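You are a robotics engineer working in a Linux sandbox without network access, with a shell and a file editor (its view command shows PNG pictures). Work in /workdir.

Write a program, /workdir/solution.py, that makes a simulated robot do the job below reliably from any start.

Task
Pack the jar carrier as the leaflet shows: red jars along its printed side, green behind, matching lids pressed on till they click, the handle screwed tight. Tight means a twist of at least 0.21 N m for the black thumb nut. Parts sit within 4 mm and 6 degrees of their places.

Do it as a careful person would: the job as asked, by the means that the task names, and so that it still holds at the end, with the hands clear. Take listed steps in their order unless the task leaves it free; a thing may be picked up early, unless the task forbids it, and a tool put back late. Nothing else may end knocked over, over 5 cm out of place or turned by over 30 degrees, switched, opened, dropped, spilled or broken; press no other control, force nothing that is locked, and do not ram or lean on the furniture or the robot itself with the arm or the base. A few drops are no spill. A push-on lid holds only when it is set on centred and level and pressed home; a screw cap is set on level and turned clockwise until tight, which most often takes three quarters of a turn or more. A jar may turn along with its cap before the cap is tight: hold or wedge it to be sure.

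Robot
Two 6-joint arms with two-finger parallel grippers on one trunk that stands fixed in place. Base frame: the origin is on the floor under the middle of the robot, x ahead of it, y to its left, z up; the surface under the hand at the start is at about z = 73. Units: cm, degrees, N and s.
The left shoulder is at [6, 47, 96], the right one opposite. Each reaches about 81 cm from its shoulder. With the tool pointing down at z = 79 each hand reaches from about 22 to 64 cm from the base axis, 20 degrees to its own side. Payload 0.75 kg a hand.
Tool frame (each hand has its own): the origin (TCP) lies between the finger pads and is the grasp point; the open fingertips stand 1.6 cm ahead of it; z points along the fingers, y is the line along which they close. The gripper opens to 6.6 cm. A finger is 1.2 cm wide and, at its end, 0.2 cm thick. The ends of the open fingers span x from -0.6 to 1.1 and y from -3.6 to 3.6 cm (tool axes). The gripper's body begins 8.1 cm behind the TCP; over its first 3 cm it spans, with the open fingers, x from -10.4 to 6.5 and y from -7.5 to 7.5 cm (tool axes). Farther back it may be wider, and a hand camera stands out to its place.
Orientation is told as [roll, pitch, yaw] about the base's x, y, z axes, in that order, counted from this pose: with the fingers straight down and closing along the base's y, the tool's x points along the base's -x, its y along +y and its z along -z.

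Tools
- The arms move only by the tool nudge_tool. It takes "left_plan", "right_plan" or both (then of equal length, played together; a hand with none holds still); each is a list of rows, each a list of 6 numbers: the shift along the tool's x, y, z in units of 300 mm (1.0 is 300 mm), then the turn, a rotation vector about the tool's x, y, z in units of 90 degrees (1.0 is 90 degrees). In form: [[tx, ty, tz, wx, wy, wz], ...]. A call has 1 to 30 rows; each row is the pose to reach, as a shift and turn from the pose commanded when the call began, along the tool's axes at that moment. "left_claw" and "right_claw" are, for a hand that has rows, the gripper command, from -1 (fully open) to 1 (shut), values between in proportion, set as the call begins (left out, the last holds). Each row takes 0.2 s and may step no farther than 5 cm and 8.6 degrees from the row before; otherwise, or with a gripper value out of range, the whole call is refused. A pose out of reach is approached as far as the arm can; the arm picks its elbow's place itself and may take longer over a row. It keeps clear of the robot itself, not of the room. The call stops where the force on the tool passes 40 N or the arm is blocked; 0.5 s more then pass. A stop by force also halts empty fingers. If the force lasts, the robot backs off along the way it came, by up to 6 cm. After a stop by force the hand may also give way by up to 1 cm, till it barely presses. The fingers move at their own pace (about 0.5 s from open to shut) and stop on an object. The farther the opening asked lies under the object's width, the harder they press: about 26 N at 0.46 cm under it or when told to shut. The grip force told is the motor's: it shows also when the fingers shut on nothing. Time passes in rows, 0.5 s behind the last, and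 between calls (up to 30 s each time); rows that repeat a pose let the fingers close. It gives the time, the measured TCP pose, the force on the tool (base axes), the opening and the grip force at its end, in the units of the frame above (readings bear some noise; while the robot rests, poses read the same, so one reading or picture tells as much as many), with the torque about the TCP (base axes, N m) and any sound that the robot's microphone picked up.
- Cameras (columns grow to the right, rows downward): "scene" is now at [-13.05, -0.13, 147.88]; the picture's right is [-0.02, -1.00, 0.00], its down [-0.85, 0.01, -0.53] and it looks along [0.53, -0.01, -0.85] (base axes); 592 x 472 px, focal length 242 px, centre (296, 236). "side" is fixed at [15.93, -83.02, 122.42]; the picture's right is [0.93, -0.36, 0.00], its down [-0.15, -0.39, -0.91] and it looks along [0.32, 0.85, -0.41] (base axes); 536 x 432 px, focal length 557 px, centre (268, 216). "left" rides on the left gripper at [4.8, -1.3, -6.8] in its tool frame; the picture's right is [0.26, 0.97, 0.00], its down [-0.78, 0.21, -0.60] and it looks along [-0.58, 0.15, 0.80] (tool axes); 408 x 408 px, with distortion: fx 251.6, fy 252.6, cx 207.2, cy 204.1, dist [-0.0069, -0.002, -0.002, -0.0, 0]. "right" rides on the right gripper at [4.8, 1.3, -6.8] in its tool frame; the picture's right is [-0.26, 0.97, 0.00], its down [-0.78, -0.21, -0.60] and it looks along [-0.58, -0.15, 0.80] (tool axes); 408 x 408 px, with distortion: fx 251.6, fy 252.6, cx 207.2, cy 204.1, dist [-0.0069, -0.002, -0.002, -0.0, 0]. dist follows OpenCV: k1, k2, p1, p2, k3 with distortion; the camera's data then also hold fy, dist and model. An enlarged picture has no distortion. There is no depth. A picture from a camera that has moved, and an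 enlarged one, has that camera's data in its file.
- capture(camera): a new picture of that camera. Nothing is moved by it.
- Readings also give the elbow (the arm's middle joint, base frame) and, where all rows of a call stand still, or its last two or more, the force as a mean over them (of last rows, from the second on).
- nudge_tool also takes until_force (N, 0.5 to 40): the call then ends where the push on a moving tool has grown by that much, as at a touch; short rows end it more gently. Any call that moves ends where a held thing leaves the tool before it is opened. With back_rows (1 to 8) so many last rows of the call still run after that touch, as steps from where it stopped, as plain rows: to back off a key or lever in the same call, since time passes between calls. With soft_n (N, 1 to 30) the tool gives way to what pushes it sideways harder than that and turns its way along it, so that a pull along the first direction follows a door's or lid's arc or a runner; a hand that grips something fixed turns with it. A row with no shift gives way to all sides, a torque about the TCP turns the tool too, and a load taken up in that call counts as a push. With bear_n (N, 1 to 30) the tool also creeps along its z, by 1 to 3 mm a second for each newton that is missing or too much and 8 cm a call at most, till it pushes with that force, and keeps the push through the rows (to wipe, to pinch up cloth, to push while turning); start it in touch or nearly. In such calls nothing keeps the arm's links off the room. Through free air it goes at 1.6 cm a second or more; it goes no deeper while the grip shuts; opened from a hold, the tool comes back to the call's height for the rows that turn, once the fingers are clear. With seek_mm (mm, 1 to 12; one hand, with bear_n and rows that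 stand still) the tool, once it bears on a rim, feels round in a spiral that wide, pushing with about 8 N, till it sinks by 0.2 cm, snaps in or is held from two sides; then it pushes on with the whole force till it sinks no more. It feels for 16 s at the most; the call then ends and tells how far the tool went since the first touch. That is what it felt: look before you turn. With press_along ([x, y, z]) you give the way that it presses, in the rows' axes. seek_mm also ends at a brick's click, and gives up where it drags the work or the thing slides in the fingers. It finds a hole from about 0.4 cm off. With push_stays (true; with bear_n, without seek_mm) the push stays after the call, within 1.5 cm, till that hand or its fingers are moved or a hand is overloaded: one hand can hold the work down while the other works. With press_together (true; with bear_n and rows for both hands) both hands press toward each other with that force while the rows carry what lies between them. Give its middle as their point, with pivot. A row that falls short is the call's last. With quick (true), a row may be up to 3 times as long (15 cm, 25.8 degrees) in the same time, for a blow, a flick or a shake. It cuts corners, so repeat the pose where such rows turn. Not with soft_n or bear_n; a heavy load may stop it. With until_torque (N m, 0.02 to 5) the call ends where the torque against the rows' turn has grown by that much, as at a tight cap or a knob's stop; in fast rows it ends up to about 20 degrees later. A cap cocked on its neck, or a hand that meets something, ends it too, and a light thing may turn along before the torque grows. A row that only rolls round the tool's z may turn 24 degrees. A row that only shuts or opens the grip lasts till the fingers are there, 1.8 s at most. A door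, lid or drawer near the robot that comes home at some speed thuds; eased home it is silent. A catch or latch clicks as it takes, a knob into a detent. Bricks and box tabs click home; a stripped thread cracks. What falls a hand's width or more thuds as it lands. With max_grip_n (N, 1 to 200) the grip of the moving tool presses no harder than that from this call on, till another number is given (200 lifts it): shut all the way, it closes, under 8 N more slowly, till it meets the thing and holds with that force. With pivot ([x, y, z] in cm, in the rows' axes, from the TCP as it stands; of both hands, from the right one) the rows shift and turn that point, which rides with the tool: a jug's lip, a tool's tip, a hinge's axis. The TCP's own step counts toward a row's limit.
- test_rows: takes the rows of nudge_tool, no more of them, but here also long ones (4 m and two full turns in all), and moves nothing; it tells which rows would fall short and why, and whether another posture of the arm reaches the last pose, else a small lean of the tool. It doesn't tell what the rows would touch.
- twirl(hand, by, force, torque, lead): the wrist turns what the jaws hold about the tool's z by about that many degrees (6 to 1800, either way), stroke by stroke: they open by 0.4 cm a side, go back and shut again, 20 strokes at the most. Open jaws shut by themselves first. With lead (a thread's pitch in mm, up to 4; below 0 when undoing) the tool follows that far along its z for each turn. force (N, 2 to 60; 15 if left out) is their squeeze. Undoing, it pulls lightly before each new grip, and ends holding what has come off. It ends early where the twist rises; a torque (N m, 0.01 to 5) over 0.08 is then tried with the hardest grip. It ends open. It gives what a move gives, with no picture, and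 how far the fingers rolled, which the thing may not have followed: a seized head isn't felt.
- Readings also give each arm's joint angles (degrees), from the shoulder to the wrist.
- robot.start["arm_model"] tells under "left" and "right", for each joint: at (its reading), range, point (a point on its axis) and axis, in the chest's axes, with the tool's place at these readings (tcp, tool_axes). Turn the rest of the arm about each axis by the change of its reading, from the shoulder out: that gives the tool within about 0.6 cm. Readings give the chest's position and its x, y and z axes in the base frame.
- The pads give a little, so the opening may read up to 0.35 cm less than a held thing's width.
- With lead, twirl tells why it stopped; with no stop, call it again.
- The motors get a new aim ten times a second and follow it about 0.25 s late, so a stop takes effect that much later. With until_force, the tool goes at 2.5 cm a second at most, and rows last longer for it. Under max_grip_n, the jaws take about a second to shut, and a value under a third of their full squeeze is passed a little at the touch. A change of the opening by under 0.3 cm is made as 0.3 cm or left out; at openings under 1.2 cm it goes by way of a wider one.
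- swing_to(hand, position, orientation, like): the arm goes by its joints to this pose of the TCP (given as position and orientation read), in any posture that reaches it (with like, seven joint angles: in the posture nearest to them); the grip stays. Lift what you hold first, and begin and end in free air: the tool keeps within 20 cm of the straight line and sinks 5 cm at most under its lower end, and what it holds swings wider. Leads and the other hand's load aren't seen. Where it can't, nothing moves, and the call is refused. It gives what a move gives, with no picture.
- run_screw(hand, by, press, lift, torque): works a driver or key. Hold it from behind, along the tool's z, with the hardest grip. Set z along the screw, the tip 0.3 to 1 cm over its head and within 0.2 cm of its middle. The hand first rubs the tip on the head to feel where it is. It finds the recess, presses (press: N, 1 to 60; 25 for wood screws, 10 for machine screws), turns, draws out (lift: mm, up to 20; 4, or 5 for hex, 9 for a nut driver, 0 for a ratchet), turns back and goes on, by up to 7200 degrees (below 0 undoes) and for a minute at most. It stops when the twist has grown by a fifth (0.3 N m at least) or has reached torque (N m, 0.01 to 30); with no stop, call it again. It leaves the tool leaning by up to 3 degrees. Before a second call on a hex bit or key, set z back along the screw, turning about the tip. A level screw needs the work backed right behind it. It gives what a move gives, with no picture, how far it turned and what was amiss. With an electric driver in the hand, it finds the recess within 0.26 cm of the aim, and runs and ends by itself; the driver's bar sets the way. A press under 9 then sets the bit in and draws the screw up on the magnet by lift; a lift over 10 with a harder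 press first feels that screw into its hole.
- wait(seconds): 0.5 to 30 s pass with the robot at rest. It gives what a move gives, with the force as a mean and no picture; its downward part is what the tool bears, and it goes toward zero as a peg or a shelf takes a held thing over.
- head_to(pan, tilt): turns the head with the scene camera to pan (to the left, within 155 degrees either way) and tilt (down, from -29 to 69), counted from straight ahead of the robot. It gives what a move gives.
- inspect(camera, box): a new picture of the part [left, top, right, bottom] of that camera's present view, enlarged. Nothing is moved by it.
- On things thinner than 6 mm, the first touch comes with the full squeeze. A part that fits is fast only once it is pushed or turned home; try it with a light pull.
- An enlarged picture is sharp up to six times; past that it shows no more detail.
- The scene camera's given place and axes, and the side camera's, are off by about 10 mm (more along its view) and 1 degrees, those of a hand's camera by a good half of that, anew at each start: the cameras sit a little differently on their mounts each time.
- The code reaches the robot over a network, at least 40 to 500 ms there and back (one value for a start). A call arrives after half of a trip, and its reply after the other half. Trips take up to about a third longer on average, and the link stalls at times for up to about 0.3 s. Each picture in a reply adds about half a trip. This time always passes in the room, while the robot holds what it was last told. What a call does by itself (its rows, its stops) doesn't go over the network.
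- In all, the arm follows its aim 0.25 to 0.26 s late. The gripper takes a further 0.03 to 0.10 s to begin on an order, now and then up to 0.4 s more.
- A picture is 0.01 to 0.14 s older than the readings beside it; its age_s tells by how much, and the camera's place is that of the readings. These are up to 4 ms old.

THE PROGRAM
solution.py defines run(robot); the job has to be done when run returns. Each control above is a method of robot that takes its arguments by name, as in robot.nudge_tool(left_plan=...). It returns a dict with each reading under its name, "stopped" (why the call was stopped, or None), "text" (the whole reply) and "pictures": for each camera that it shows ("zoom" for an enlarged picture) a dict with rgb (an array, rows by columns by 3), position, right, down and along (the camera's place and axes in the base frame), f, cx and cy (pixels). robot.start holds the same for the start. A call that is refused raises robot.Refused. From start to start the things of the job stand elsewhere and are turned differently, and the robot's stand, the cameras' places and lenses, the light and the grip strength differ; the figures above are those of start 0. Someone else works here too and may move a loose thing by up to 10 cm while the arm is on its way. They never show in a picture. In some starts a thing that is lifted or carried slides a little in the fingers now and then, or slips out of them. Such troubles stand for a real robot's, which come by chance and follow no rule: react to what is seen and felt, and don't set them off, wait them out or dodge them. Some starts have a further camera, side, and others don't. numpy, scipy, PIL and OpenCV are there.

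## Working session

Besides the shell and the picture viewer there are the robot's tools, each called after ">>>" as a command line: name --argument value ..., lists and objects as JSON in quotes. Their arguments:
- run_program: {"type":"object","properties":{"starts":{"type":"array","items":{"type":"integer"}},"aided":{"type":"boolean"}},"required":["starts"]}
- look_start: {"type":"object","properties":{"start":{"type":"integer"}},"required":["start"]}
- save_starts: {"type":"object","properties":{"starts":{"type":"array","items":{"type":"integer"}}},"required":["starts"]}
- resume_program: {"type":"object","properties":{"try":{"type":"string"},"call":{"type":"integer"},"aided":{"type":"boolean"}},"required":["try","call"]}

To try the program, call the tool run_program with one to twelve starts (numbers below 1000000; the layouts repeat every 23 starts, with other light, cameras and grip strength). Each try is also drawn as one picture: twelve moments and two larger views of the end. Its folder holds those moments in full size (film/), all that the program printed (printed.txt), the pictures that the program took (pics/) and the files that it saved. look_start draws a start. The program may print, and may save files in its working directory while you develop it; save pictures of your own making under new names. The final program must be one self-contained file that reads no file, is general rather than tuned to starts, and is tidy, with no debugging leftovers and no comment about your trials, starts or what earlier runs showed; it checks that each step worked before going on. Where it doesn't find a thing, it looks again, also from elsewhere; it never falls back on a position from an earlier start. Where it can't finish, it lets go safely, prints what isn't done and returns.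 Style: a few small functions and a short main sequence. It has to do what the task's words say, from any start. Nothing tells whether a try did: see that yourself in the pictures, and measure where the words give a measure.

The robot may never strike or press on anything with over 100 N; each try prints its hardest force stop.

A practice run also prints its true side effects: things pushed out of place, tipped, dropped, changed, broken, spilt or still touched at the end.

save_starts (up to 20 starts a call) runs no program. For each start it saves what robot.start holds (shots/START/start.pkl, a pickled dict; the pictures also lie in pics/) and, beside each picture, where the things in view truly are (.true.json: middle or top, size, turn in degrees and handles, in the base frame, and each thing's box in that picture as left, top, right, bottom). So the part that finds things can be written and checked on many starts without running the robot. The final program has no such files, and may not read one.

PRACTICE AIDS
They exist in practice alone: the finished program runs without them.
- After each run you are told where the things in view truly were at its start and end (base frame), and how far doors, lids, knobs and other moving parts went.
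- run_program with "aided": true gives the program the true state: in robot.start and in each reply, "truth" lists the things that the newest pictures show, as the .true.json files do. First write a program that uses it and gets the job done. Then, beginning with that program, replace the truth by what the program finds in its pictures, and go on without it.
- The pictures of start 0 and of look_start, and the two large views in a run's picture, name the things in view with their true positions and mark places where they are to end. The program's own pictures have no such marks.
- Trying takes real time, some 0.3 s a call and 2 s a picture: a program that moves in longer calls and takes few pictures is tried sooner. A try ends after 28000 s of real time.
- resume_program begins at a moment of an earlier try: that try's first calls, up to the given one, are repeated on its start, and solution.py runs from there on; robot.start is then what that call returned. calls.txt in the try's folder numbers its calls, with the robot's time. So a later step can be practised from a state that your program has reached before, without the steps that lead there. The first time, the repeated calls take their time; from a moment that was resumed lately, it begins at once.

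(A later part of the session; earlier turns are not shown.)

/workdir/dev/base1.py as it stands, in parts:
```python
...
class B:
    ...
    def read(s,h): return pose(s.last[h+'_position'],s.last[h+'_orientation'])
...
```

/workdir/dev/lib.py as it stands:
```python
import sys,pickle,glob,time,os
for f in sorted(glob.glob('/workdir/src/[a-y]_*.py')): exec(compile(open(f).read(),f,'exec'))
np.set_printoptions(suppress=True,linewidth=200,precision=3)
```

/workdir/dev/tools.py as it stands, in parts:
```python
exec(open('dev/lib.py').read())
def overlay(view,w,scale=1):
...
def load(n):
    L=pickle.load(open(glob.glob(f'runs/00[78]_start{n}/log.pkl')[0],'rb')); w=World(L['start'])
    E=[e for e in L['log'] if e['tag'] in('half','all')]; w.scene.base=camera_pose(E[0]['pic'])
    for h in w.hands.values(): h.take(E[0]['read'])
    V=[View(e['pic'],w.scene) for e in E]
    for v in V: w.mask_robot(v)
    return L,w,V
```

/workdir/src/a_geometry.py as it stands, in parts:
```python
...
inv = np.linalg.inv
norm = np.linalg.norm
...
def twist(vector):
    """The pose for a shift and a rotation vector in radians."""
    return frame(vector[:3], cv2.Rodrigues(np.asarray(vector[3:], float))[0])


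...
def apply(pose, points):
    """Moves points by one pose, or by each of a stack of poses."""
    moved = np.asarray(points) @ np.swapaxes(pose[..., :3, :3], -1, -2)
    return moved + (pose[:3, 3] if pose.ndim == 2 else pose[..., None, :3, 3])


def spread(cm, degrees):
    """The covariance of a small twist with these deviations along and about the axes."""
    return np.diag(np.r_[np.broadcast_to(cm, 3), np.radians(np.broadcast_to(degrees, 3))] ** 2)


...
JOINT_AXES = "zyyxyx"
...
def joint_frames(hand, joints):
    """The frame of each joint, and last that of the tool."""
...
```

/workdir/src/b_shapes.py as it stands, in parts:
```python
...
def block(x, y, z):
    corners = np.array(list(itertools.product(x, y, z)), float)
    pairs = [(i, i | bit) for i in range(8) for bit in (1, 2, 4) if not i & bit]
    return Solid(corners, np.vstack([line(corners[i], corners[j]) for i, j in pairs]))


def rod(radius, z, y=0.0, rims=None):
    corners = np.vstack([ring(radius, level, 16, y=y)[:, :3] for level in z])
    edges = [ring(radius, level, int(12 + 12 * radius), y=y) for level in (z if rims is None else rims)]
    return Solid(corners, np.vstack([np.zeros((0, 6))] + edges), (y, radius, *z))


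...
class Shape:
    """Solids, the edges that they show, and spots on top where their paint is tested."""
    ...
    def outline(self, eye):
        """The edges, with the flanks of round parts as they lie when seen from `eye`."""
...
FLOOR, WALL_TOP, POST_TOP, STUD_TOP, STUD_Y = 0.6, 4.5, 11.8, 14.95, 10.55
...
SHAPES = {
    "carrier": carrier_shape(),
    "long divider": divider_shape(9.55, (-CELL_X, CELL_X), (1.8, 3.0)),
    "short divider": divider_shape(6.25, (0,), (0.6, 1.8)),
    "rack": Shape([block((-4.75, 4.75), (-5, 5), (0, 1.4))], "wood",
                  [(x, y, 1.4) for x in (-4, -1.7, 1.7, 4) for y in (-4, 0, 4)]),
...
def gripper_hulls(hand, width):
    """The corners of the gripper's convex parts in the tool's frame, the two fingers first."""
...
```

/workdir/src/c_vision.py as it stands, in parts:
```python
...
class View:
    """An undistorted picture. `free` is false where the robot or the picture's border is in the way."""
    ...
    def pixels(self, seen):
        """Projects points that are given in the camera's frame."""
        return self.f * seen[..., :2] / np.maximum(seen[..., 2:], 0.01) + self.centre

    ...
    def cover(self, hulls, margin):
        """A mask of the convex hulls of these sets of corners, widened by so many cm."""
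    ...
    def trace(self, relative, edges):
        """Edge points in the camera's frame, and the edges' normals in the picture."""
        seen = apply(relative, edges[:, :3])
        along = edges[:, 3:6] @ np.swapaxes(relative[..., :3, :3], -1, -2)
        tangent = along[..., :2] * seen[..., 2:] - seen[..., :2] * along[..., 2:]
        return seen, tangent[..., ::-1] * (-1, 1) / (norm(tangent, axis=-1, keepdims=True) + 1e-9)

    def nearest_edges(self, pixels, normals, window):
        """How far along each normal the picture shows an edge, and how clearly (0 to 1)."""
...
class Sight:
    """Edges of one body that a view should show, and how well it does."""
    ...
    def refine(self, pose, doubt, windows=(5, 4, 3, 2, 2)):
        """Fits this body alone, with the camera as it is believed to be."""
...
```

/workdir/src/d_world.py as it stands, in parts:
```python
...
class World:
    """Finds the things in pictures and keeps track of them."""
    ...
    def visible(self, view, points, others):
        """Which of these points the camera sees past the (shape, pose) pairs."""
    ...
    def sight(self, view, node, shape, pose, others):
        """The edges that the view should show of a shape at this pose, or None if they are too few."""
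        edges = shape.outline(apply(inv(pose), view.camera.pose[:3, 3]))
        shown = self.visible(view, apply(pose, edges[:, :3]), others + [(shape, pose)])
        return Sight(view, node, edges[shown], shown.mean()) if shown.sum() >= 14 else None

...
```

```bash
cd /workdir; sed -n 57,126p runs/009_start10/log.txt | cut -c1-250; cat dev/mont.py
```

```text
  57   91.0 STEP 0  long divider
  57   91.0 PICK long divider right at [ 44.65 -28.33] cost 4.3 lean 15 tcp [-0.    0.89  3.51]
  58   95.9  move r [2, 6, 3] to [ 44.68 -27.42  80.59] lean 15 err [ 0.35 -0.14  0.66] 1.0 dq [-0.21 -0.89 -0.03 -0.41 -0.09  0.36] drag [-1  1  1  1 -1 -1] F [0.4, 0.0, 1.7] w 1.86
  59   95.9   look#16 scene mean 0.94 n10 long divider 0.94 d[-0.    0.01 -0.  ] 
  60   95.9   look#17 right mean 0.85 n12 long divider 0.87 d[-0.09  0.01  0.09] 
  61   98.3  move r [1] to [ 44.67 -27.4   80.59] lean 15 err [-0.08  0.18 -0.08] 0.4 dq [ 0.13  0.1   0.07  0.51 -0.15 -0.51] drag [ 1  1  1  1  1 -1] F [0.4, -1.4, 1.4] w 1.86
  62   99.4  move r [1] to [ 44.67 -27.4   80.59] lean 15 err [-0.09 -0.03 -0.14] 0.5 dq [ 0.15  0.17 -0.03 -0.5   0.08  0.34] drag [-1 -1 -1 -1  1  1] F [-1.2, 0.5, -1.5] w 1.86
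  63  100.5  move r [1] to [ 44.67 -27.4   80.59] lean 15 err [-0.   -0.01 -0.04] 0.4 dq [-0.07  0.17 -0.22  0.05  0.35  0.16] drag [-1 -1 -1  1 -1 -1] F [0.2, 0.5, -1.2] w 1.86
  64  102.4  move r [5] to [ 44.67 -27.4   77.6 ] lean 15 err [0.28 0.09 0.23] 0.5 dq [-0.07 -0.12 -0.33  0.18 -0.01 -0.09] drag [ 1  1  1  1 -1 -1] F [1.3, 0.8, 1.4] w 1.86
  65  102.4   look#18 right mean 0.76 n7 long divider 0.85 d[-0.01 -0.04  0.04] 
  66  104.2  move r [2] to [ 44.67 -27.44  77.09] lean 15 err [-0.01 -0.17 -0.11] 0.6 dq [-0.01  0.12 -0.07 -0.77  0.12  0.28] drag [-1  1  1 -1 -1 -1] F [0.1, -0.3, 0.0] w 1.86
  67  105.3  move r [1] to [ 44.67 -27.44  77.09] lean 15 err [-0.05  0.03 -0.09] 0.3 dq [-0.07  0.1   0.11  0.56 -0.1  -0.45] drag [-1 -1  1  1 -1 -1] F [1.8, 0.8, -2.2] w 1.86
  68  106.4  move r [1] to [ 44.67 -27.44  77.09] lean 15 err [-0.05 -0.06 -0.07] 0.3 dq [-0.03  0.1  -0.04 -0.12  0.18  0.15] drag [ 1 -1 -1 -1  1  1] F [-1.3, -0.1, -1.9] w 1.86
  69  107.5  move r [1] to [ 44.67 -27.44  77.09] lean 15 err [-0.02 -0.01 -0.02] 0.2 dq [ 0.03  0.05 -0.08 -0.19  0.15  0.28] drag [ 1 -1 -1  1 -1 -1] F [0.0, -0.2, -2.1] w 1.86
  70  109.2  grip r (0,) w 0.38 f 30.0 F [-0.7, 0.3, -0.1]
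  70  109.2 INSERT carrier [ 0.   -0.01  0.6 ]
  71  114.6  move r [7, 11, 2] to [43.3  -0.41 90.29] lean 15 err [-0.11  0.16  0.19] 0.3 dq [ 0.14 -0.   -0.34  0.14  0.22 -0.07] drag [ 1  1  1  1 -1 -1] F [0.8, 0.3, 2.2] w 0.38
  72  114.6   look#19 scene mean 0.90 n9 long divider 0.94 d[-0.11 -0.13  0.02] tilt 0.3; carrier 0.88 d[-0.02 -0.01  0.01] 
  73  114.6   look#20 right mean 0.89 n3 long divider -1.00 d[ 0.01  0.02 -0.05] tilt 0.5; carrier 0.85 d[ 0.07  0.03 -0.07] 
  74  117.0  move r [1] to [43.3  -0.29 90.33] lean 15 err [ 0.07 -0.17 -0.11] 0.1 dq [-0.22 -0.23  0.66  0.2  -0.39 -0.35] drag [-1  1 -1 -1  1  1] F [-4.8, -5.4, -1.1] w 0.38
  75  118.1  move r [1] to [43.3  -0.29 90.33] lean 15 err [ 0.03 -0.01 -0.03] 0.0 dq [-0.03  0.09 -0.12 -0.01  0.06 -0.06] drag [ 1  1 -1 -1  1  1] F [-4.4, -5.8, -1.5] w 0.38
  76  118.1   look#21 right mean 0.89 n3 long divider -1.00 d[-0.   -0.02 -0.02] tilt 0.3; carrier 0.87 d[-0.02  0.02 -0.01] 
  77  120.0  move r [1] to [43.28 -0.26 90.35] lean 15 err [ 0.07  0.04 -0.24] 0.2 dq [ 0.02  0.49 -0.49 -0.15  0.15  0.02] drag [-1 -1  1  1 -1 -1] F [2.9, 4.9, 0.1] w 0.38
  78  121.1  move r [1] to [43.28 -0.26 90.35] lean 15 err [ 0.01 -0.02 -0.29] 0.3 dq [ 0.02  0.36 -0.17 -0.13  0.11 -0.01] drag [-1 -1  1  1 -1 -1] F [3.7, 5.4, -0.4] w 0.38
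  79  122.2  move r [1] to [43.28 -0.26 90.35] lean 15 err [-0.08 -0.09 -0.18] 0.2 dq [-0.07 -0.27  0.85  0.25 -0.52 -0.24] drag [-1 -1  1  1 -1 -1] F [4.4, 5.3, 0.0] w 0.38
  80  123.3  move r [1] to [43.28 -0.26 90.35] lean 15 err [ 0.03 -0.11  0.21] 0.0 dq [-0.09 -0.25  0.07 -0.    0.2  -0.11] drag [ 1  1 -1 -1  1  1] F [-3.4, -4.3, -1.2] w 0.38
  81  124.4  move r [1] to [43.28 -0.26 90.35] lean 15 err [-0.09  0.14  0.41] 0.3 dq [ 0.17 -0.22 -0.33 -0.08  0.26  0.13] drag [ 1  1 -1 -1 -1  1] F [-3.5, -4.8, -1.0] w 0.38
  82  126.3  move r [5] to [43.28 -0.26 88.85] lean 15 err [0.02 0.19 0.6 ] 0.7 dq [ 0.1  -0.46 -0.2  -0.   -0.08  0.21] drag [-1  1  1  1 -1 -1] F [0.6, 0.5, 0.9] w 0.38
  83  126.3   look#22 right mean 0.87 n3 long divider -1.00 d[-0.    0.01 -0.02] tilt 1.1; carrier 0.81 d[-0.01  0.01  0.  ] 
  84  128.2  move r [1] to [43.27 -0.25 88.86] lean 14 err [ 0.1  -0.14 -0.11] 0.4 dq [-0.18  0.24 -0.29  0.04  0.4  -0.06] drag [-1  1 -1 -1  1 -1] F [-4.3, -4.8, -0.8] w 0.38
  85  129.3  move r [1] to [43.27 -0.25 88.86] lean 14 err [ 0.01 -0.03 -0.45] 0.3 dq [ 0.01  0.34  0.2  -0.12 -0.31  0.03] drag [ 1 -1  1 -1 -1  1] F [4.8, 4.8, 1.0] w 0.38
  86  130.4  move r [1] to [43.27 -0.25 88.86] lean 14 err [-0.1   0.06 -0.07] 0.4 dq [ 0.1   0.32 -0.51 -0.    0.53  0.15] drag [ 1 -1 -1  1  1  1] F [0.3, 0.3, -1.5] w 0.38
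  87  131.5  move r [1] to [43.27 -0.25 88.86] lean 14 err [ 0.06 -0.05 -0.12] 0.2 dq [-0.08 -0.16  0.56  0.03 -0.6  -0.17] drag [-1 -1  1  1 -1 -1] F [5.0, 5.2, -1.2] w 0.38
  88  132.6  move r [1] to [43.27 -0.25 88.86] lean 14 err [-0.03  0.06  0.25] 0.1 dq [ 0.03 -0.01 -0.46  0.06  0.46  0.  ] drag [ 1  1 -1  1  1  1] F [-2.9, -3.8, -1.2] w 0.38
  89  132.6   look#23 right mean 0.91 n3 long divider -1.00 d[-0.   -0.01  0.  ] tilt 0.2; carrier 0.87 d[ 0.05  0.   -0.  ] 
  90  134.5  move r [1] to [43.29 -0.27 88.87] lean 15 err [ 0.19 -0.04 -0.02] 0.1 dq [-0.16  0.16 -0.26 -0.01 -0.   -0.14] drag [-1 -1  1  1 -1 -1] F [5.0, 5.3, 1.0] w 0.38
  91  135.6  move r [1] to [43.29 -0.27 88.87] lean 15 err [-0.17 -0.01 -0.21] 0.1 dq [ 0.13 -0.23  0.83 -0.02 -0.57 -0.03] drag [ 1 -1  1  1 -1  1] F [4.7, 6.0, -0.7] w 0.38
  92  136.7  move r [1] to [43.29 -0.27 88.87] lean 15 err [ 0.02 -0.1   0.18] 0.4 dq [-0.13 -0.22  0.09  0.13  0.18  0.23] drag [-1  1 -1  1  1  1] F [-2.8, -4.9, -1.1] w 0.38
  93  137.9  move r [1] to [43.29 -0.27 88.87] lean 15 err [0.08 0.08 0.33] 0.5 dq [ 0.05 -0.13 -0.35 -0.18  0.11 -0.13] drag [ 1  1 -1 -1 -1 -1] F [-3.4, -4.3, -0.3] w 0.38
  94  139.0  move r [1] to [43.29 -0.27 88.87] lean 15 err [0.01 0.03 0.05] 0.1 dq [ 0.03 -0.04 -0.01 -0.06 -0.07  0.05] drag [-1  1  1  1 -1  1] F [0.7, 1.5, 1.1] w 0.38
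  95  139.0   look#24 right mean 0.92 n3 long divider -1.00 d[-0.   -0.02  0.02] tilt 0.2; carrier 0.87 d[-0.02 -0.01  0.  ] 
  96  140.9  move r [1] to [43.27 -0.28 88.86] lean 15 err [ 0.05 -0.11 -0.45] 0.4 dq [-0.08  0.42  0.01 -0.08 -0.02 -0.03] drag [-1 -1  1  1 -1 -1] F [3.2, 5.4, -0.3] w 0.38
  97  141.9  move r [1] to [43.27 -0.28 88.86] lean 15 err [-0.07 -0.02 -0.21] 0.3 dq [-0.02  0.13  0.16  0.19 -0.05 -0.02] drag [ 1 -1  1  1 -1 -1] F [4.1, 4.4, -0.6] w 0.38
  98  143.1  move r [1] to [43.27 -0.28 88.86] lean 15 err [ 0.02 -0.01  0.09] 0.1 dq [-0.01  0.04 -0.26 -0.05  0.27  0.02] drag [ 1 -1 -1 -1  1 -1] F [2.0, 1.5, -2.2] w 0.38
  99  144.2  move r [1] to [43.27 -0.28 88.86] lean 15 err [-0.04 -0.01  0.1 ] 0.1 dq [ 0.03 -0.07 -0.08 -0.04  0.2  -0.05] drag [ 1 -1  1  1 -1 -1] F [3.1, 3.0, -1.1] w 0.38
 100  145.2  move r [1] to [43.27 -0.28 88.86] lean 15 err [-0.05  0.05 -0.06] 0.1 dq [ 0.09 -0.04  0.2  -0.05 -0.25 -0.01] drag [ 1  1  1  1 -1  1] F [2.8, 2.3, 0.4] w 0.38
 101  149.2  move r [15] to [43.27 -0.28 81.76] lean 15 err [0.23 0.12 0.66] 1.0 dq [ 0.03 -0.61 -0.05 -0.38 -0.22  0.64] drag [-1  1  1  1 -1 -1] F [0.4, 0.9, 1.4] w 0.38
 102  149.2   look#25 scene mean 0.90 n8 long divider 0.96 d[-0.02  0.06 -0.06] tilt 0.9; carrier 0.86 d[ 0.01 -0.02  0.  ] 
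 103  149.2   look#26 right mean 0.81 n2 long divider -1.00 d[ 0.    0.   -0.01] tilt 1.0; carrier 0.67 d[ 0.03  0.   -0.03] 
 104  151.9  move r [1] to [43.28 -0.31 81.81] lean 15 err [-0.01 -0.1  -0.11] 0.4 dq [-0.13  0.14 -0.06  0.23  0.27 -0.33] drag [-1  1 -1  1  1 -1] F [-4.1, -4.5, 0.5] w 0.38
 105  153.1  move r [1] to [43.28 -0.31 81.81] lean 15 err [-0.03 -0.01 -0.27] 0.2 dq [ 0.01  0.21  0.13  0.06 -0.27 -0.24] drag [ 1 -1  1 -1 -1  1] F [3.9, 4.0, -0.9] w 0.38
 106  154.1  move r [1] to [43.28 -0.31 81.81] lean 15 err [-0.09 -0.05 -0.1 ] 0.5 dq [ 0.03  0.16 -0.18 -0.03  0.43 -0.15] drag [ 1 -1 -1 -1  1  1] F [-1.6, -0.8, -1.7] w 0.38
 107  155.2  move r [1] to [43.28 -0.31 81.81] lean 15 err [-0.02  0.03 -0.05] 0.2 dq [ 0.02  0.13 -0.15  0.03  0.08 -0.17] drag [ 1 -1  1 -1 -1  1] F [3.3, 3.7, -0.7] w 0.38
 108  156.3  move r [1] to [43.28 -0.31 81.81] lean 15 err [ 0.01  0.04 -0.03] 0.1 dq [ 0.01  0.09 -0.11  0.04 -0.03  0.11] drag [ 1 -1  1 -1 -1  1] F [3.3, 3.9, -1.3] w 0.38
 109  156.3   look#27 right mean 0.85 n1 long divider -1.00 d[-0.   -0.02 -0.01] tilt 0.2; carrier -1.00 d[-0.01  0.03 -0.  ] 
 110  158.2  move r [1] to [43.26 -0.28 81.82] lean 15 err [ 0.11 -0.09 -0.03] 0.3 dq [-0.1   0.23 -0.44 -0.16  0.47  0.14] drag [-1 -1  1  1 -1 -1] F [3.9, 4.0, -1.8] w 0.38
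 111  159.3  move r [1] to [43.26 -0.28 81.82] lean 15 err [ 0.01 -0.08 -0.14] 0.3 dq [-0.12 -0.02  0.34  0.27 -0.28 -0.13] drag [ 1 -1  1  1 -1 -1] F [3.5, 4.8, -1.1] w 0.38
 112  160.4  move r [1] to [43.26 -0.28 81.82] lean 15 err [-0.07  0.08  0.15] 0.3 dq [ 0.16 -0.32  0.34 -0.18 -0.32  0.11] drag [ 1 -1 -1 -1  1  1] F [-0.4, -0.6, -2.1] w 0.38
 113  161.5  move r [1] to [43.26 -0.28 81.82] lean 15 err [ 0.12 -0.05  0.27] 0.4 dq [-0.11 -0.4   0.29 -0.01 -0.23 -0.31] drag [-1  1 -1  1  1 -1] F [-3.2, -3.7, -0.2] w 0.38
 114  162.6  move r [1] to [43.26 -0.28 81.82] lean 15 err [0.06 0.04 0.26] 0.4 dq [-0.11 -0.29  0.13  0.35 -0.14 -0.28] drag [ 1  1 -1  1  1  1] F [-3.0, -3.7, 1.1] w 0.38
 114  162.6 SEAT carrier [ 0.   -0.01  0.6 ]
 115  166.1  move r [13] to [43.26 -0.28 77.12] lean 15 err [0.34 0.32 2.19] 1.3 dq [-0.17 -1.9  -0.49  0.33  1.17  0.11] drag [ 1  1  1  1 -1 -1] F [-7.0, -9.5, 20.0] w 0.38
 115  166.1 RELEASE carrier
 116  167.4  grip r (1.38,) w 1.41 f 0.0 F [-0.1, -0.4, 0.7]
 117  169.7  move r [7] to [43.35 -0.11 82.38] lean 15 err [-0.19 -0.03 -0.65] 0.9 dq [ 0.09  0.87 -0.51  0.03  0.54  0.19] drag [ 1 -1 -1 -1  1  1] F [1.0, -0.1, -1.3] w 1.41
 118  169.7   look#28 scene mean 0.81 n8 long divider 0.56 d[-0.06 -0.09  0.  ] 
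 119  169.7   look#29 right mean 0.65 n4 long divider 0.59 d[-0.06  0.56  0.04] 
 119  169.7    TRUE carrier [43.5, -0.9, 80.5] -2.0 believed [43.32 -1.23] -2.6
 119  169.7    TRUE long divider [-0.   0.1  4.5] yaw 0.0 tilt 12 [73.8, 81.2]
 119  169.7 STEP 1  short divider
import sys
from PIL import Image, ImageDraw
def mont(files, out, cols=3, scale=1.0):
    ims=[Image.open(f).convert('RGB') for f in files]
    ims=[i.resize((int(i.width*scale),int(i.height*scale)),Image.LANCZOS) for i in ims]
    w=max(i.width for i in ims); h=max(i.height for i in ims)
    rows=(len(ims)+cols-1)//cols
    W=Image.new('RGB',(w*min(cols,len(ims)),h*rows))
    for j,(im,f) in enumerate(zip(ims,files)):
        ImageDraw.Draw(im).text((2,2),f.split('/')[-1][:-4],fill=(255,255,0))
        W.paste(im,((j%cols)*w,(j//cols)*h))
    W.save(out)
if __name__=='__main__':
    mont(sys.argv[4:],sys.argv[1],int(sys.argv[2]),float(sys.argv[3]))
```

```bash
cd /workdir/runs/009_start10; python3 - <<'E'
import cv2,numpy as np
fs=['o019_scene.jpg','o024_right.jpg','o025_scene.jpg','o027_right.jpg','o028_scene.jpg','o029_right.jpg']
ims=[cv2.imread(f) for f in fs]; print([i.shape for i in ims])
ims=[cv2.resize(i,(int(i.shape[1]*620/i.shape[0]),620)) for i in ims]
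def row(l):
    r=np.hstack(l); return np.pad(r,((0,0),(0,2100-r.shape[1]),(0,0))) if r.shape[1]<2100 else r[:,:2100]
cv2.imwrite('/tmp/m.jpg',np.vstack([row(ims[:3]),row(ims[3:])]))
E
```

```text
[(944, 1184, 3), (816, 816, 3), (944, 1184, 3), (816, 816, 3), (944, 1184, 3), (816, 816, 3)]
```

View /tmp/m.jpg

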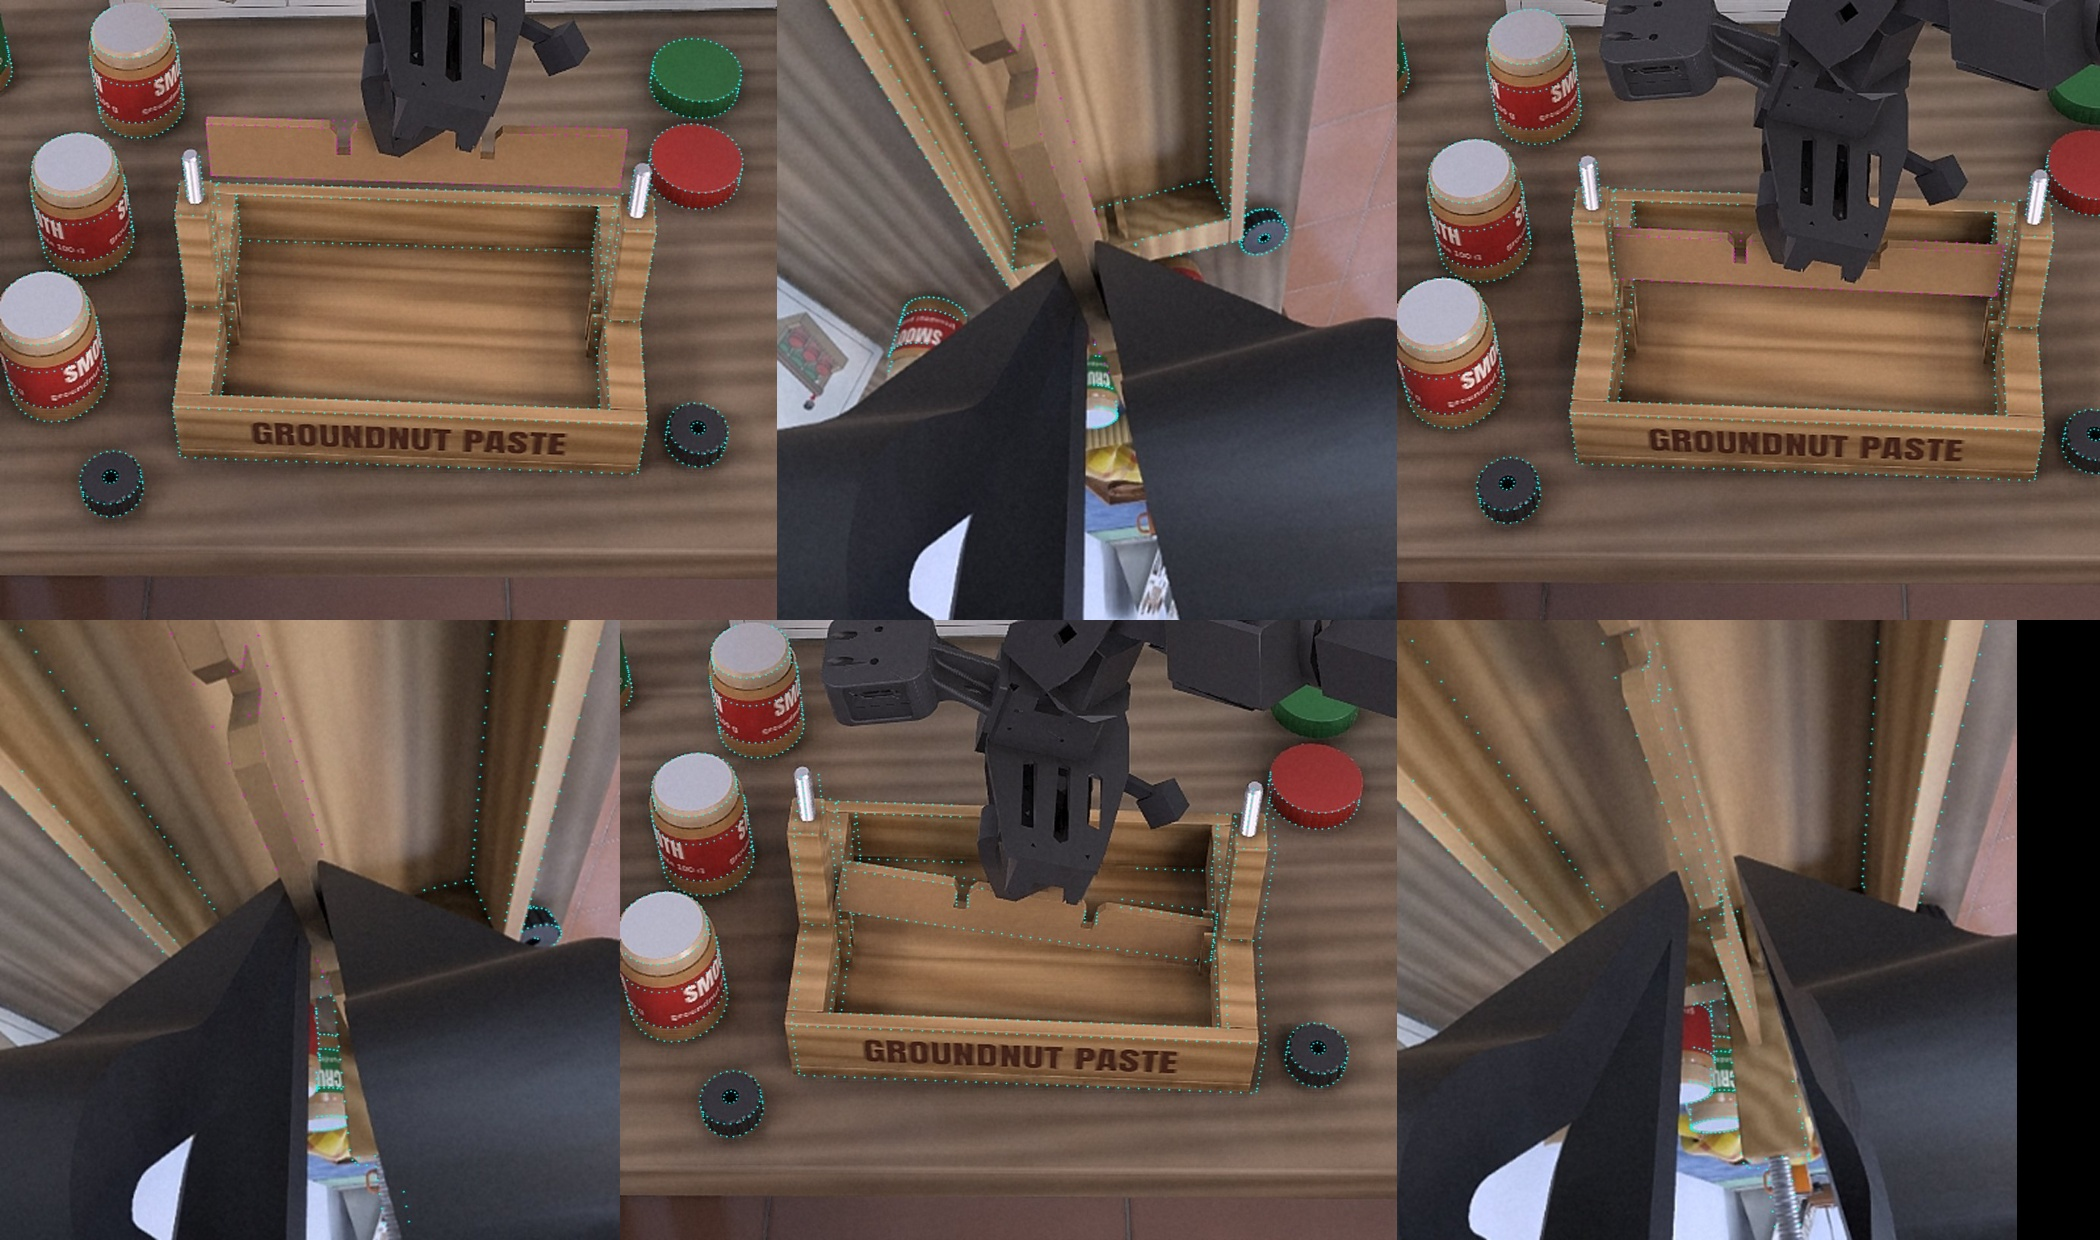

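```bash
cd /workdir/runs/009_start10; python3 - <<'E'
import cv2,numpy as np
fs=['o018_right.jpg','o020_right.jpg','o026_right.jpg']
ims=[cv2.imread(f)[0:520,100:620] for f in fs]
ims=[cv2.resize(i,None,fx=1.3,fy=1.3,interpolation=cv2.INTER_CUBIC) for i in ims]
s=cv2.imread('o028_scene.jpg'); a=cv2.resize(s[330:560,230:430],(588,676),interpolation=cv2.INTER_CUBIC); b=cv2.resize(s[380:610,820:1020],(588,676),interpolation=cv2.INTER_CUBIC)
s=cv2.imread('o019_scene.jpg'); c=cv2.resize(s[130:300,440:654],(852,676),interpolation=cv2.INTER_CUBIC)
cv2.imwrite('/tmp/m.jpg',np.vstack([np.hstack(ims),np.hstack([a,b,c])]))
E
```

```text
(no output)
```

View /tmp/m.jpg

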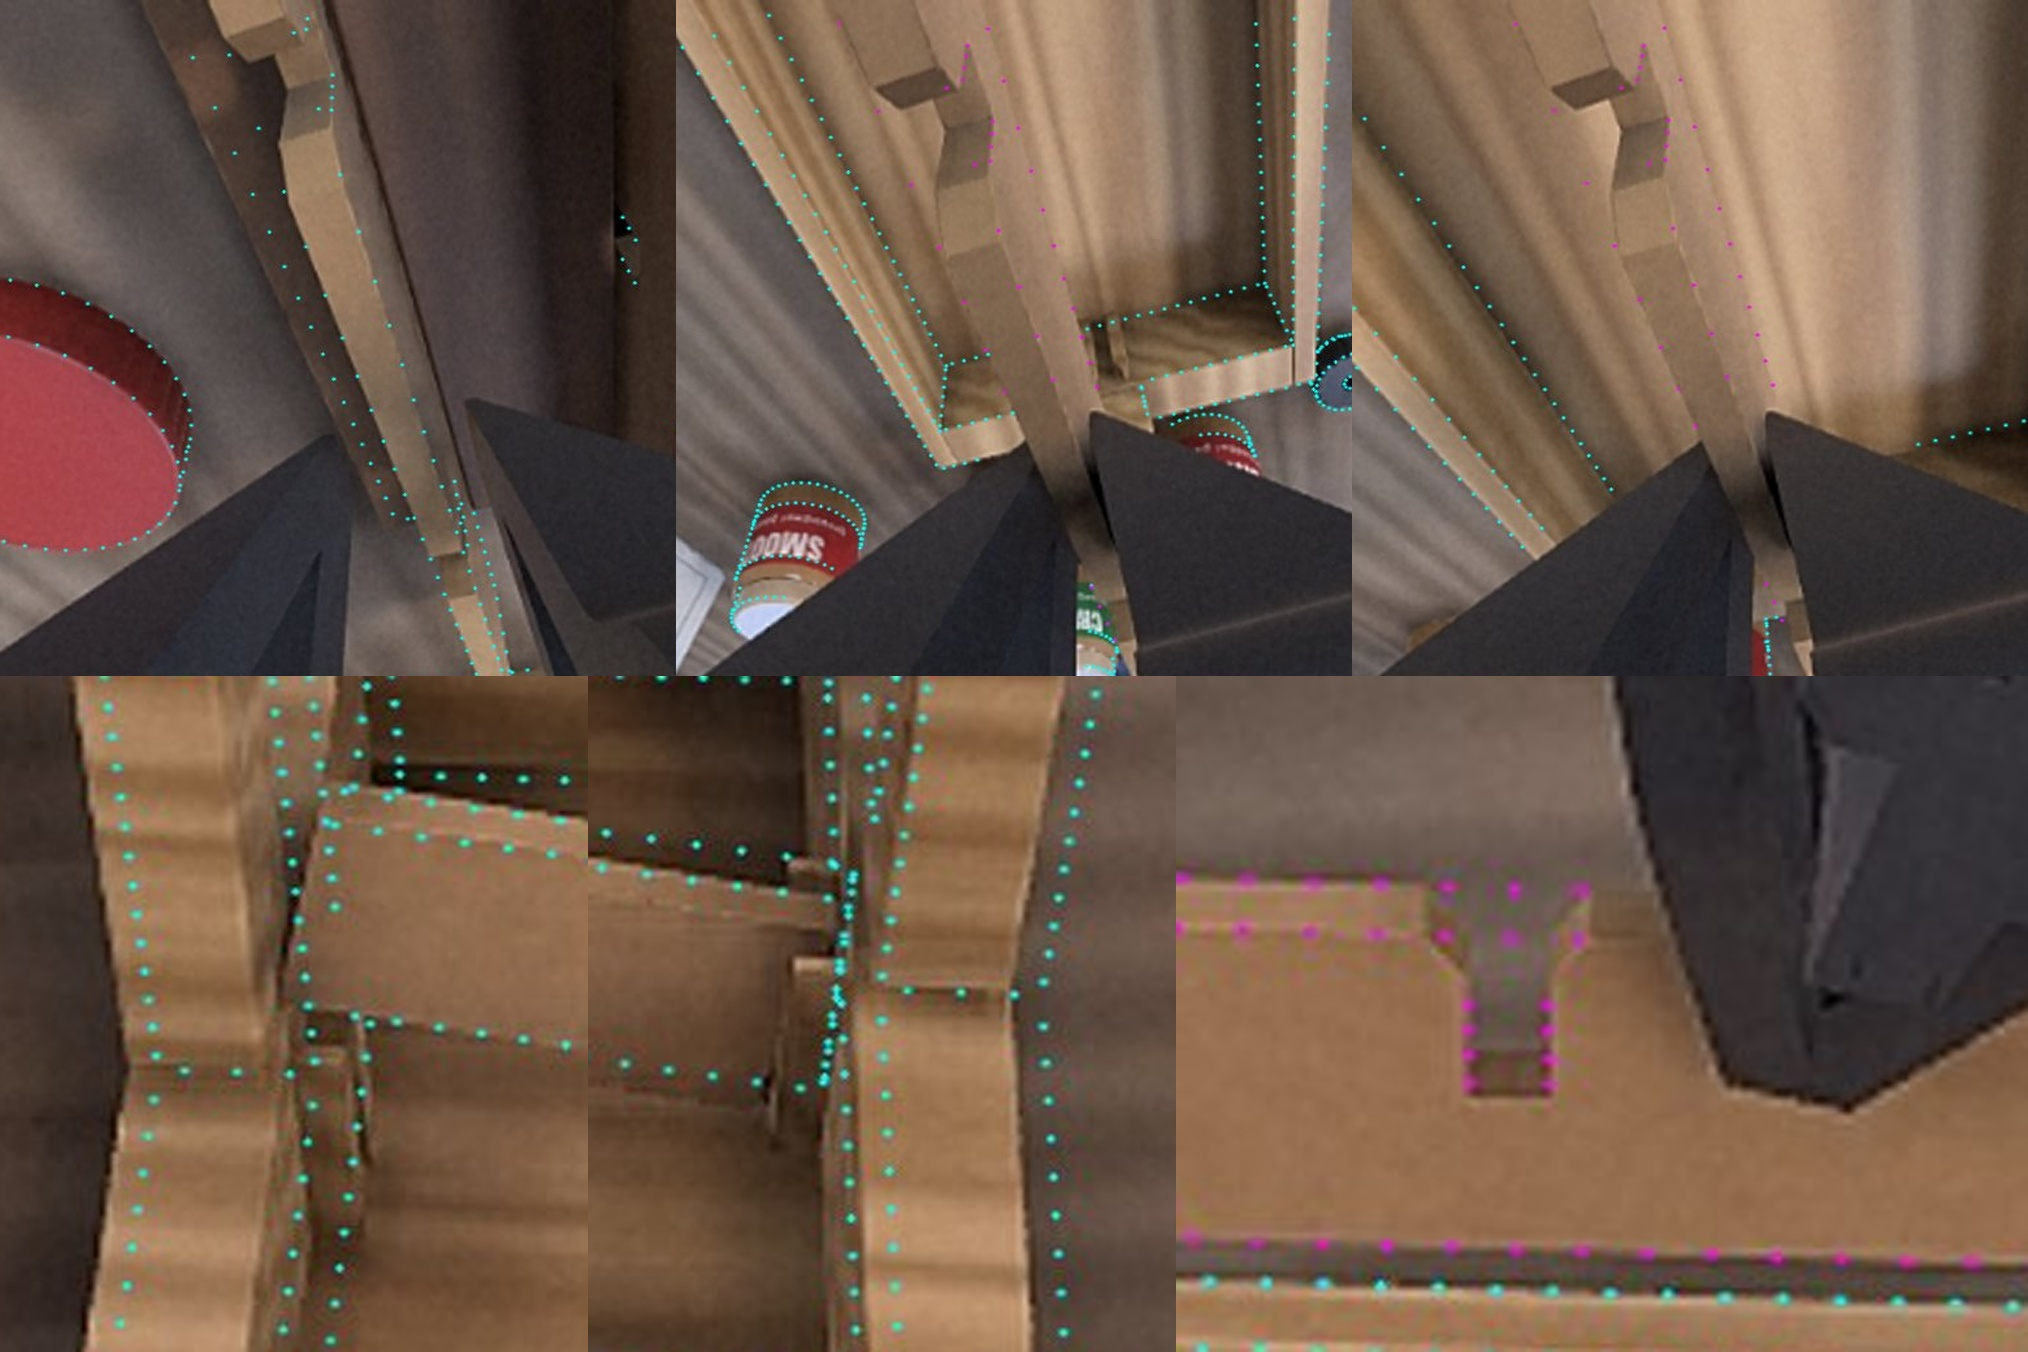

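```bash
cd /workdir; ls runs/004_start0 runs/004_start0/pics | tr '\n' ' '; python3 dev/mont.py /tmp/m.jpg 8 0.55 $(ls runs/004_start0/pics/*.png | head -40)
```

```text
runs/004_start0: calls.txt film film.png log.pkl pics printed.txt solution.py  runs/004_start0/pics: 000_left.json 000_left.png 000_right.json 000_right.png 000_scene.json 000_scene.png 000_side.json 000_side.png 003_zoom.json 003_zoom.png 004_zoom.json 004_zoom.png 005_zoom.json 005_zoom.png 006_zoom.json 006_zoom.png 007_zoom.json 007_zoom.png 008_zoom.json 008_zoom.png 009_zoom.json 009_zoom.png 010_zoom.json 010_zoom.png 088_zoom.json 088_zoom.png 089_right.json 089_right.png 091_zoom.json 091_zoom.png 092_right.json 092_right.png 099_zoom.json 099_zoom.png 100_right.json 100_right.png 102_zoom.json 102_zoom.png 103_right.json 103_right.png 108_right.json 108_right.png 111_right.json 111_right.png 115_right.json 115_right.png 118_right.json 118_right.png 122_right.json 122_right.png 125_right.json 125_right.png 129_right.json 129_right.png 132_right.json 132_right.png 136_right.json 136_right.png 139_right.json 139_right.png 143_right.json 143_right.png 146_right.json 146_right.png 151_left.json 151_left.png 154_left.json 154_left.png 158_left.json 158_left.png 161_left.json 161_left.png 165_left.json 165_left.png 168_left.json 168_left.png 172_left.json 172_left.png 175_left.json 175_left.png 178_left.json 178_left.png 182_left.json 182_left.png 185_left.json 185_left.png 188_left.json 188_left.png 
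```

View /tmp/m.jpg

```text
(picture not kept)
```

```bash
cd /workdir/runs/004_start0/pics; python3 - <<'E'
import cv2,numpy as np
a=cv2.resize(cv2.imread('008_zoom.png')[40:300,130:420],None,fx=3.2,fy=3.2,interpolation=cv2.INTER_CUBIC)
b=cv2.resize(cv2.imread('009_zoom.png')[150:410,130:420],None,fx=3.2,fy=3.2,interpolation=cv2.INTER_CUBIC)
cv2.imwrite('/tmp/m.jpg',np.hstack([a,b]))
E
```

```text
(no output)
```

View /tmp/m.jpg

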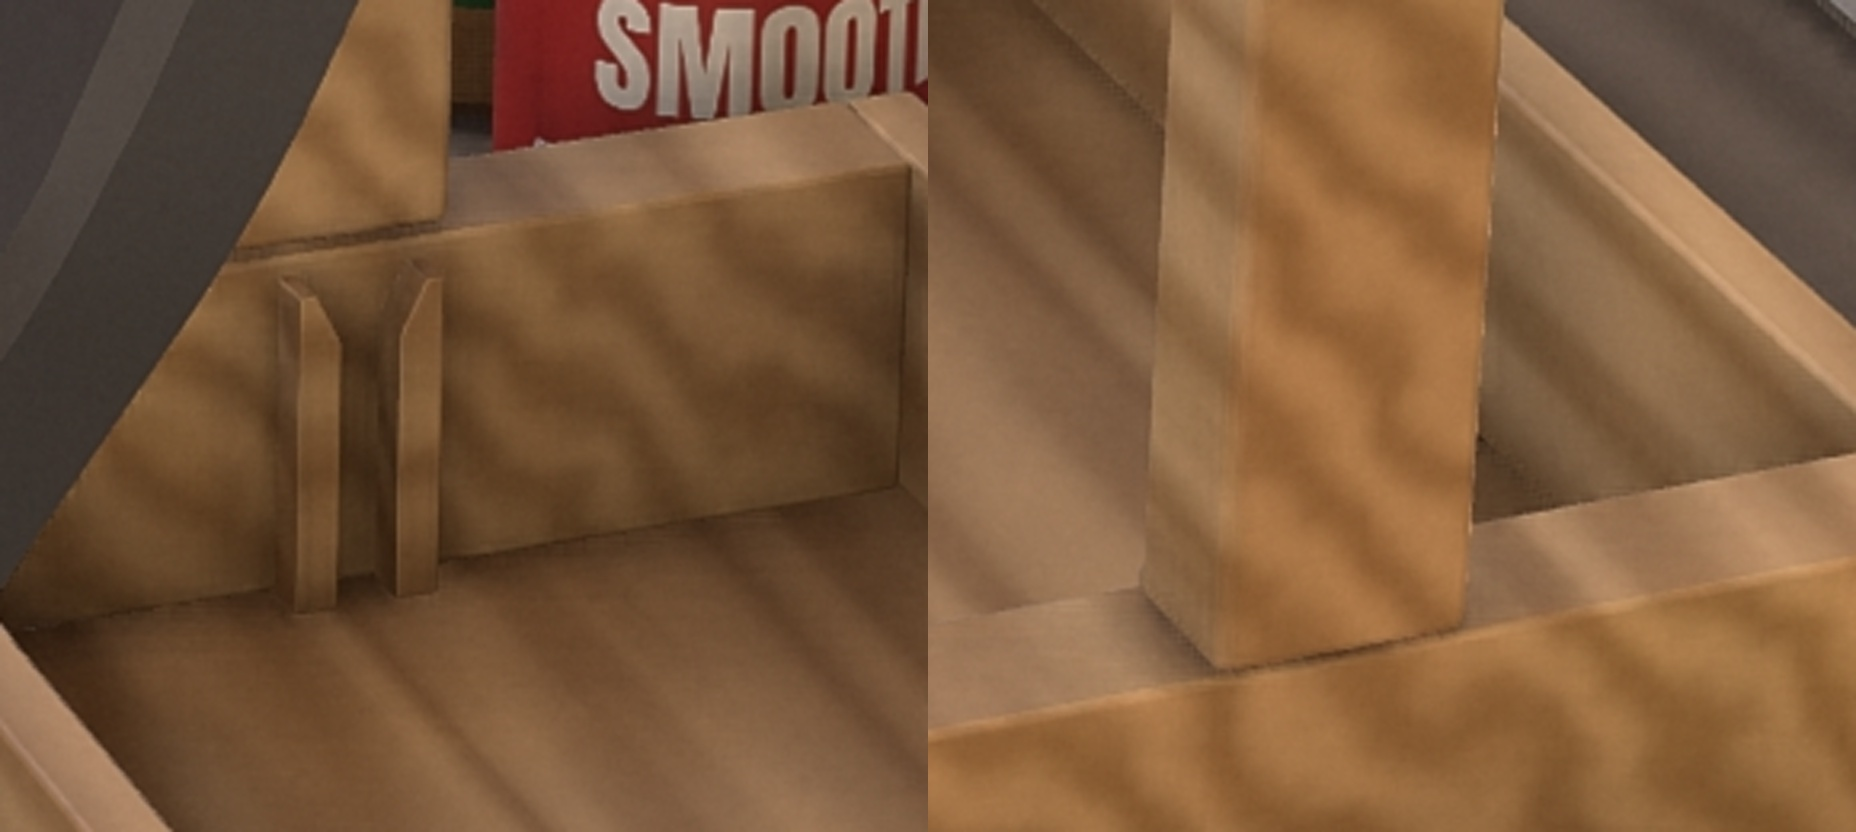

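```bash
cd /workdir; cat > /tmp/a.py <<'E'
exec(open('dev/lib.py').read())
def jac(name,q):
    F=joint_frames(name,q); J=np.zeros((6,6))
    for k,(f,a) in enumerate(zip(F,JOINT_AXES)):
        ax=f[:3,'xyz'.index(a)]; J[:3,k]=np.cross(ax,F[-1][:3,3]-f[:3,3])/100; J[3:,k]=ax
    return J
for s in (10,3):
    L=pickle.load(open(f'runs/010_start{s}/sysid.pkl','rb'))
    A=[];b=[]
    for e in L:
        q=e['qr']-(0,78.69,11.31,0,0,0); M=inv(jac('right',q).T)[:3]; d=np.radians(q-e['qc'])
        c=np.zeros((3,6)); c[:,3*e['tag'][0]:3*e['tag'][0]+3]=np.eye(3)
        A.append(np.c_[M*d,c]); b.append(e['F'])
    A=np.vstack(A); b=np.concatenate(b); x=np.linalg.lstsq(A,b,rcond=None)[0]; print(s,'K Nm/rad',x[:6],'c',x[6:],'res',np.std(A@x-b),np.std(b))
E
python3 /tmp/a.py
```

```text
10 K Nm/rad [ -4.039  46.431  18.218  33.264 -93.927  -9.401] c [-2.623 -2.891  0.823 -1.438 -0.92   1.876] res 1.047238931043776 1.6066976472139811
3 K Nm/rad [ 12.099  49.082  17.041  -4.558 -88.218  13.996] c [-3.252 -3.925  1.31  -1.698 -1.155  1.924] res 1.2057837793902306 1.7413381818944456
```

```bash
cd /workdir; ls runs/009_start10/pics | tr '\n' ' ' | cut -c1-600; cat runs/009_start10/pics/010_zoom.json runs/009_start10/pics/011_left.json 2>/dev/null | tr -d ' \n' | cut -c1-1200; python3 -c "
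import pickle
for n in ('o004_scene','o005_left'): print(pickle.load(open(f'runs/009_start10/{n}.pkl','rb'))['call'])"
```

```text
000_left.json 000_left.png 000_right.json 000_right.png 000_scene.json 000_scene.png 000_side.json 000_side.png 005_scene.json 005_scene.png 006_zoom.json 006_zoom.png 007_zoom.json 007_zoom.png 008_zoom.json 008_zoom.png 009_left.json 009_left.png 011_right.json 011_right.png 014_zoom.json 014_zoom.png 015_left.json 015_left.png 023_left.json 023_left.png 032_left.json 032_left.png 039_left.json 039_left.png 046_zoom.json 046_zoom.png 047_left.json 047_left.png 051_zoom.json 051_zoom.png 052_right.json 052_right.png 057_right.json 057_right.png 068_zoom.json 068_zoom.png 069_right.json 069_ri
11
12
```

```bash
cd /workdir; df -h . | tail -1; cat >> dev/tools.py <<'E'
import json
class Fixed:
    def __init__(s,pose): s.pose=pose
def logged(run):
    """All looks of a run as (number, name, View, things, tools)."""
    pics=sorted(glob.glob(f'runs/{run}/pics/*.png'),key=lambda f:int(os.path.basename(f).split('_')[0]))
    pics=[p for p in pics if not os.path.basename(p).startswith('000_')]; out=[]
    for f in sorted(glob.glob(f'runs/{run}/o*.pkl')):
        d=pickle.load(open(f,'rb')); k=int(os.path.basename(f)[1:4]); name=f.split('_')[-1][:-4]
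        if 'pic' not in d and k<4: continue
        p=pics[d.get('pic',k+2)]; pic=json.load(open(p[:-3]+'json')); pic['rgb']=cv2.imread(p)[...,::-1].copy()
        v=View(pic,Fixed(d['cam'])); v.path=p
        for n,(pose,width) in d['tools'].items():
            hulls=[apply(pose,c) for c in gripper_hulls(n,width)]
            v.free&=~v.cover(hulls[:4] if n==name else hulls,0.15 if n==name else 0.5)
        out.append((k,name,v,d['things'],d['tools']))
    return out
def fit_dims(looks,kind,make,x0,prior=0.3,windows=(4,3,2,2)):
    """Fits the parameters of a shape to logged looks, with a small free twist per sight."""
    x=np.array(x0,float); w=World.__new__(World)
    for window in windows:
        shape=make(x); H=np.eye(len(x))/prior**2; g=(np.array(x0)-x)/prior**2; n=0; alts=[make(x+0.004*e) for e in np.eye(len(x))]
        for k,name,v,things,tools in looks:
            for i,(kd,pose,held) in enumerate(things):
                if kd!=kind: continue
                others=[(SHAPES[a],b) for j,(a,b,c) in enumerate(things) if j!=i]
                eye=apply(inv(pose),v.camera.pose[:3,3]); E=shape.outline(eye); shown=w.visible(v,apply(pose,E[:,:3]),others+[(shape,pose)])
                A=[a.outline(eye) for a in alts]
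                if shown.sum()<25: continue
                s=Sight(v,None,E[shown]); pose=s.refine(pose,spread(0.1,0.5),(3,2))
                if s.support<0.55: continue
                rel=inv(v.camera.pose)@pose; seen,nm=v.trace(rel,E[shown]); px=v.pixels(seen); off,cl=v.nearest_edges(px,nm,window)
                D=[]
                for a in A:
                    if len(a)!=len(E): a=a[np.argmin(norm(E[:,None,:3]-a[None,:,:3],axis=2)+10*(1-np.abs(E[:,3:]@a[:,3:].T)),axis=1)]
                    D.append(((v.pixels(apply(rel,a[shown,:3]))-px)*nm).sum(1)/0.004)
                D=np.array(D).T; D[np.abs(D)>200]=0
                T=np.array([((v.pixels(apply(rel@twist(1e-4*e),E[shown,:3]))-px)*nm).sum(1)/1e-4 for e in np.eye(6)]).T
                wt=cl/(1+(off/(0.3*window))**2); M=np.c_[D,T]; HH=(M*wt[:,None]).T@M; gg=(M*wt[:,None]).T@off; m=len(x)
                P=inv(HH[m:,m:]+inv(spread(0.1,0.5))); H+=HH[:m,:m]-HH[:m,m:]@P@HH[m:,:m]; g+=gg[:m]-HH[:m,m:]@P@gg[m:]; n+=1
        x=x+np.linalg.solve(H,g)
    return x,np.sqrt(np.diag(inv(H))),n
E
cat > /tmp/a.py <<'E'
exec(open('dev/tools.py').read())
L=logged('009_start10')[:28]+logged('009_start9')[:28]
def make(x):
    hx,hy,ix,iy,fl,wt,px,p0,p1,pt,sr,st=x
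    solids = [block((-hx,hx), (-hy,hy), (0, fl))]
    for s in (-1, 1):
        solids += [block((ix * s, hx * s), (-hy,hy), (fl, wt)), block((-ix,ix), (iy * s, hy * s), (fl, wt)),
                   block((-px,px), (p0 * s, p1 * s), (wt, pt)), rod(sr, (pt, st), y=STUD_Y * s, rims=())]
    return Shape(solids, "wood", [(0,0,2)])
print(fit_dims(L,'carrier',make,[7.15,11.45,6.35,9.65,.6,4.5,1.1,9.72,11.38,11.8,.4,14.95],windows=(3,2,2)))
E
time python3 /tmp/a.py
```

```text
/dev/vda        252G  2.4G   79G   3% /
(array([ 7.124, 11.451,  6.338,  9.665,  0.729,  4.507,  1.116,  9.824, 11.444, 11.753,  0.372, 14.95 ]), array([0.005, 0.005, 0.004, 0.004, 0.01 , 0.007, 0.005, 0.006, 0.005, 0.013, 0.004, 0.3  ]), 51)
real	0m8.815s
user	0m10.473s
sys	0m0.306s
```

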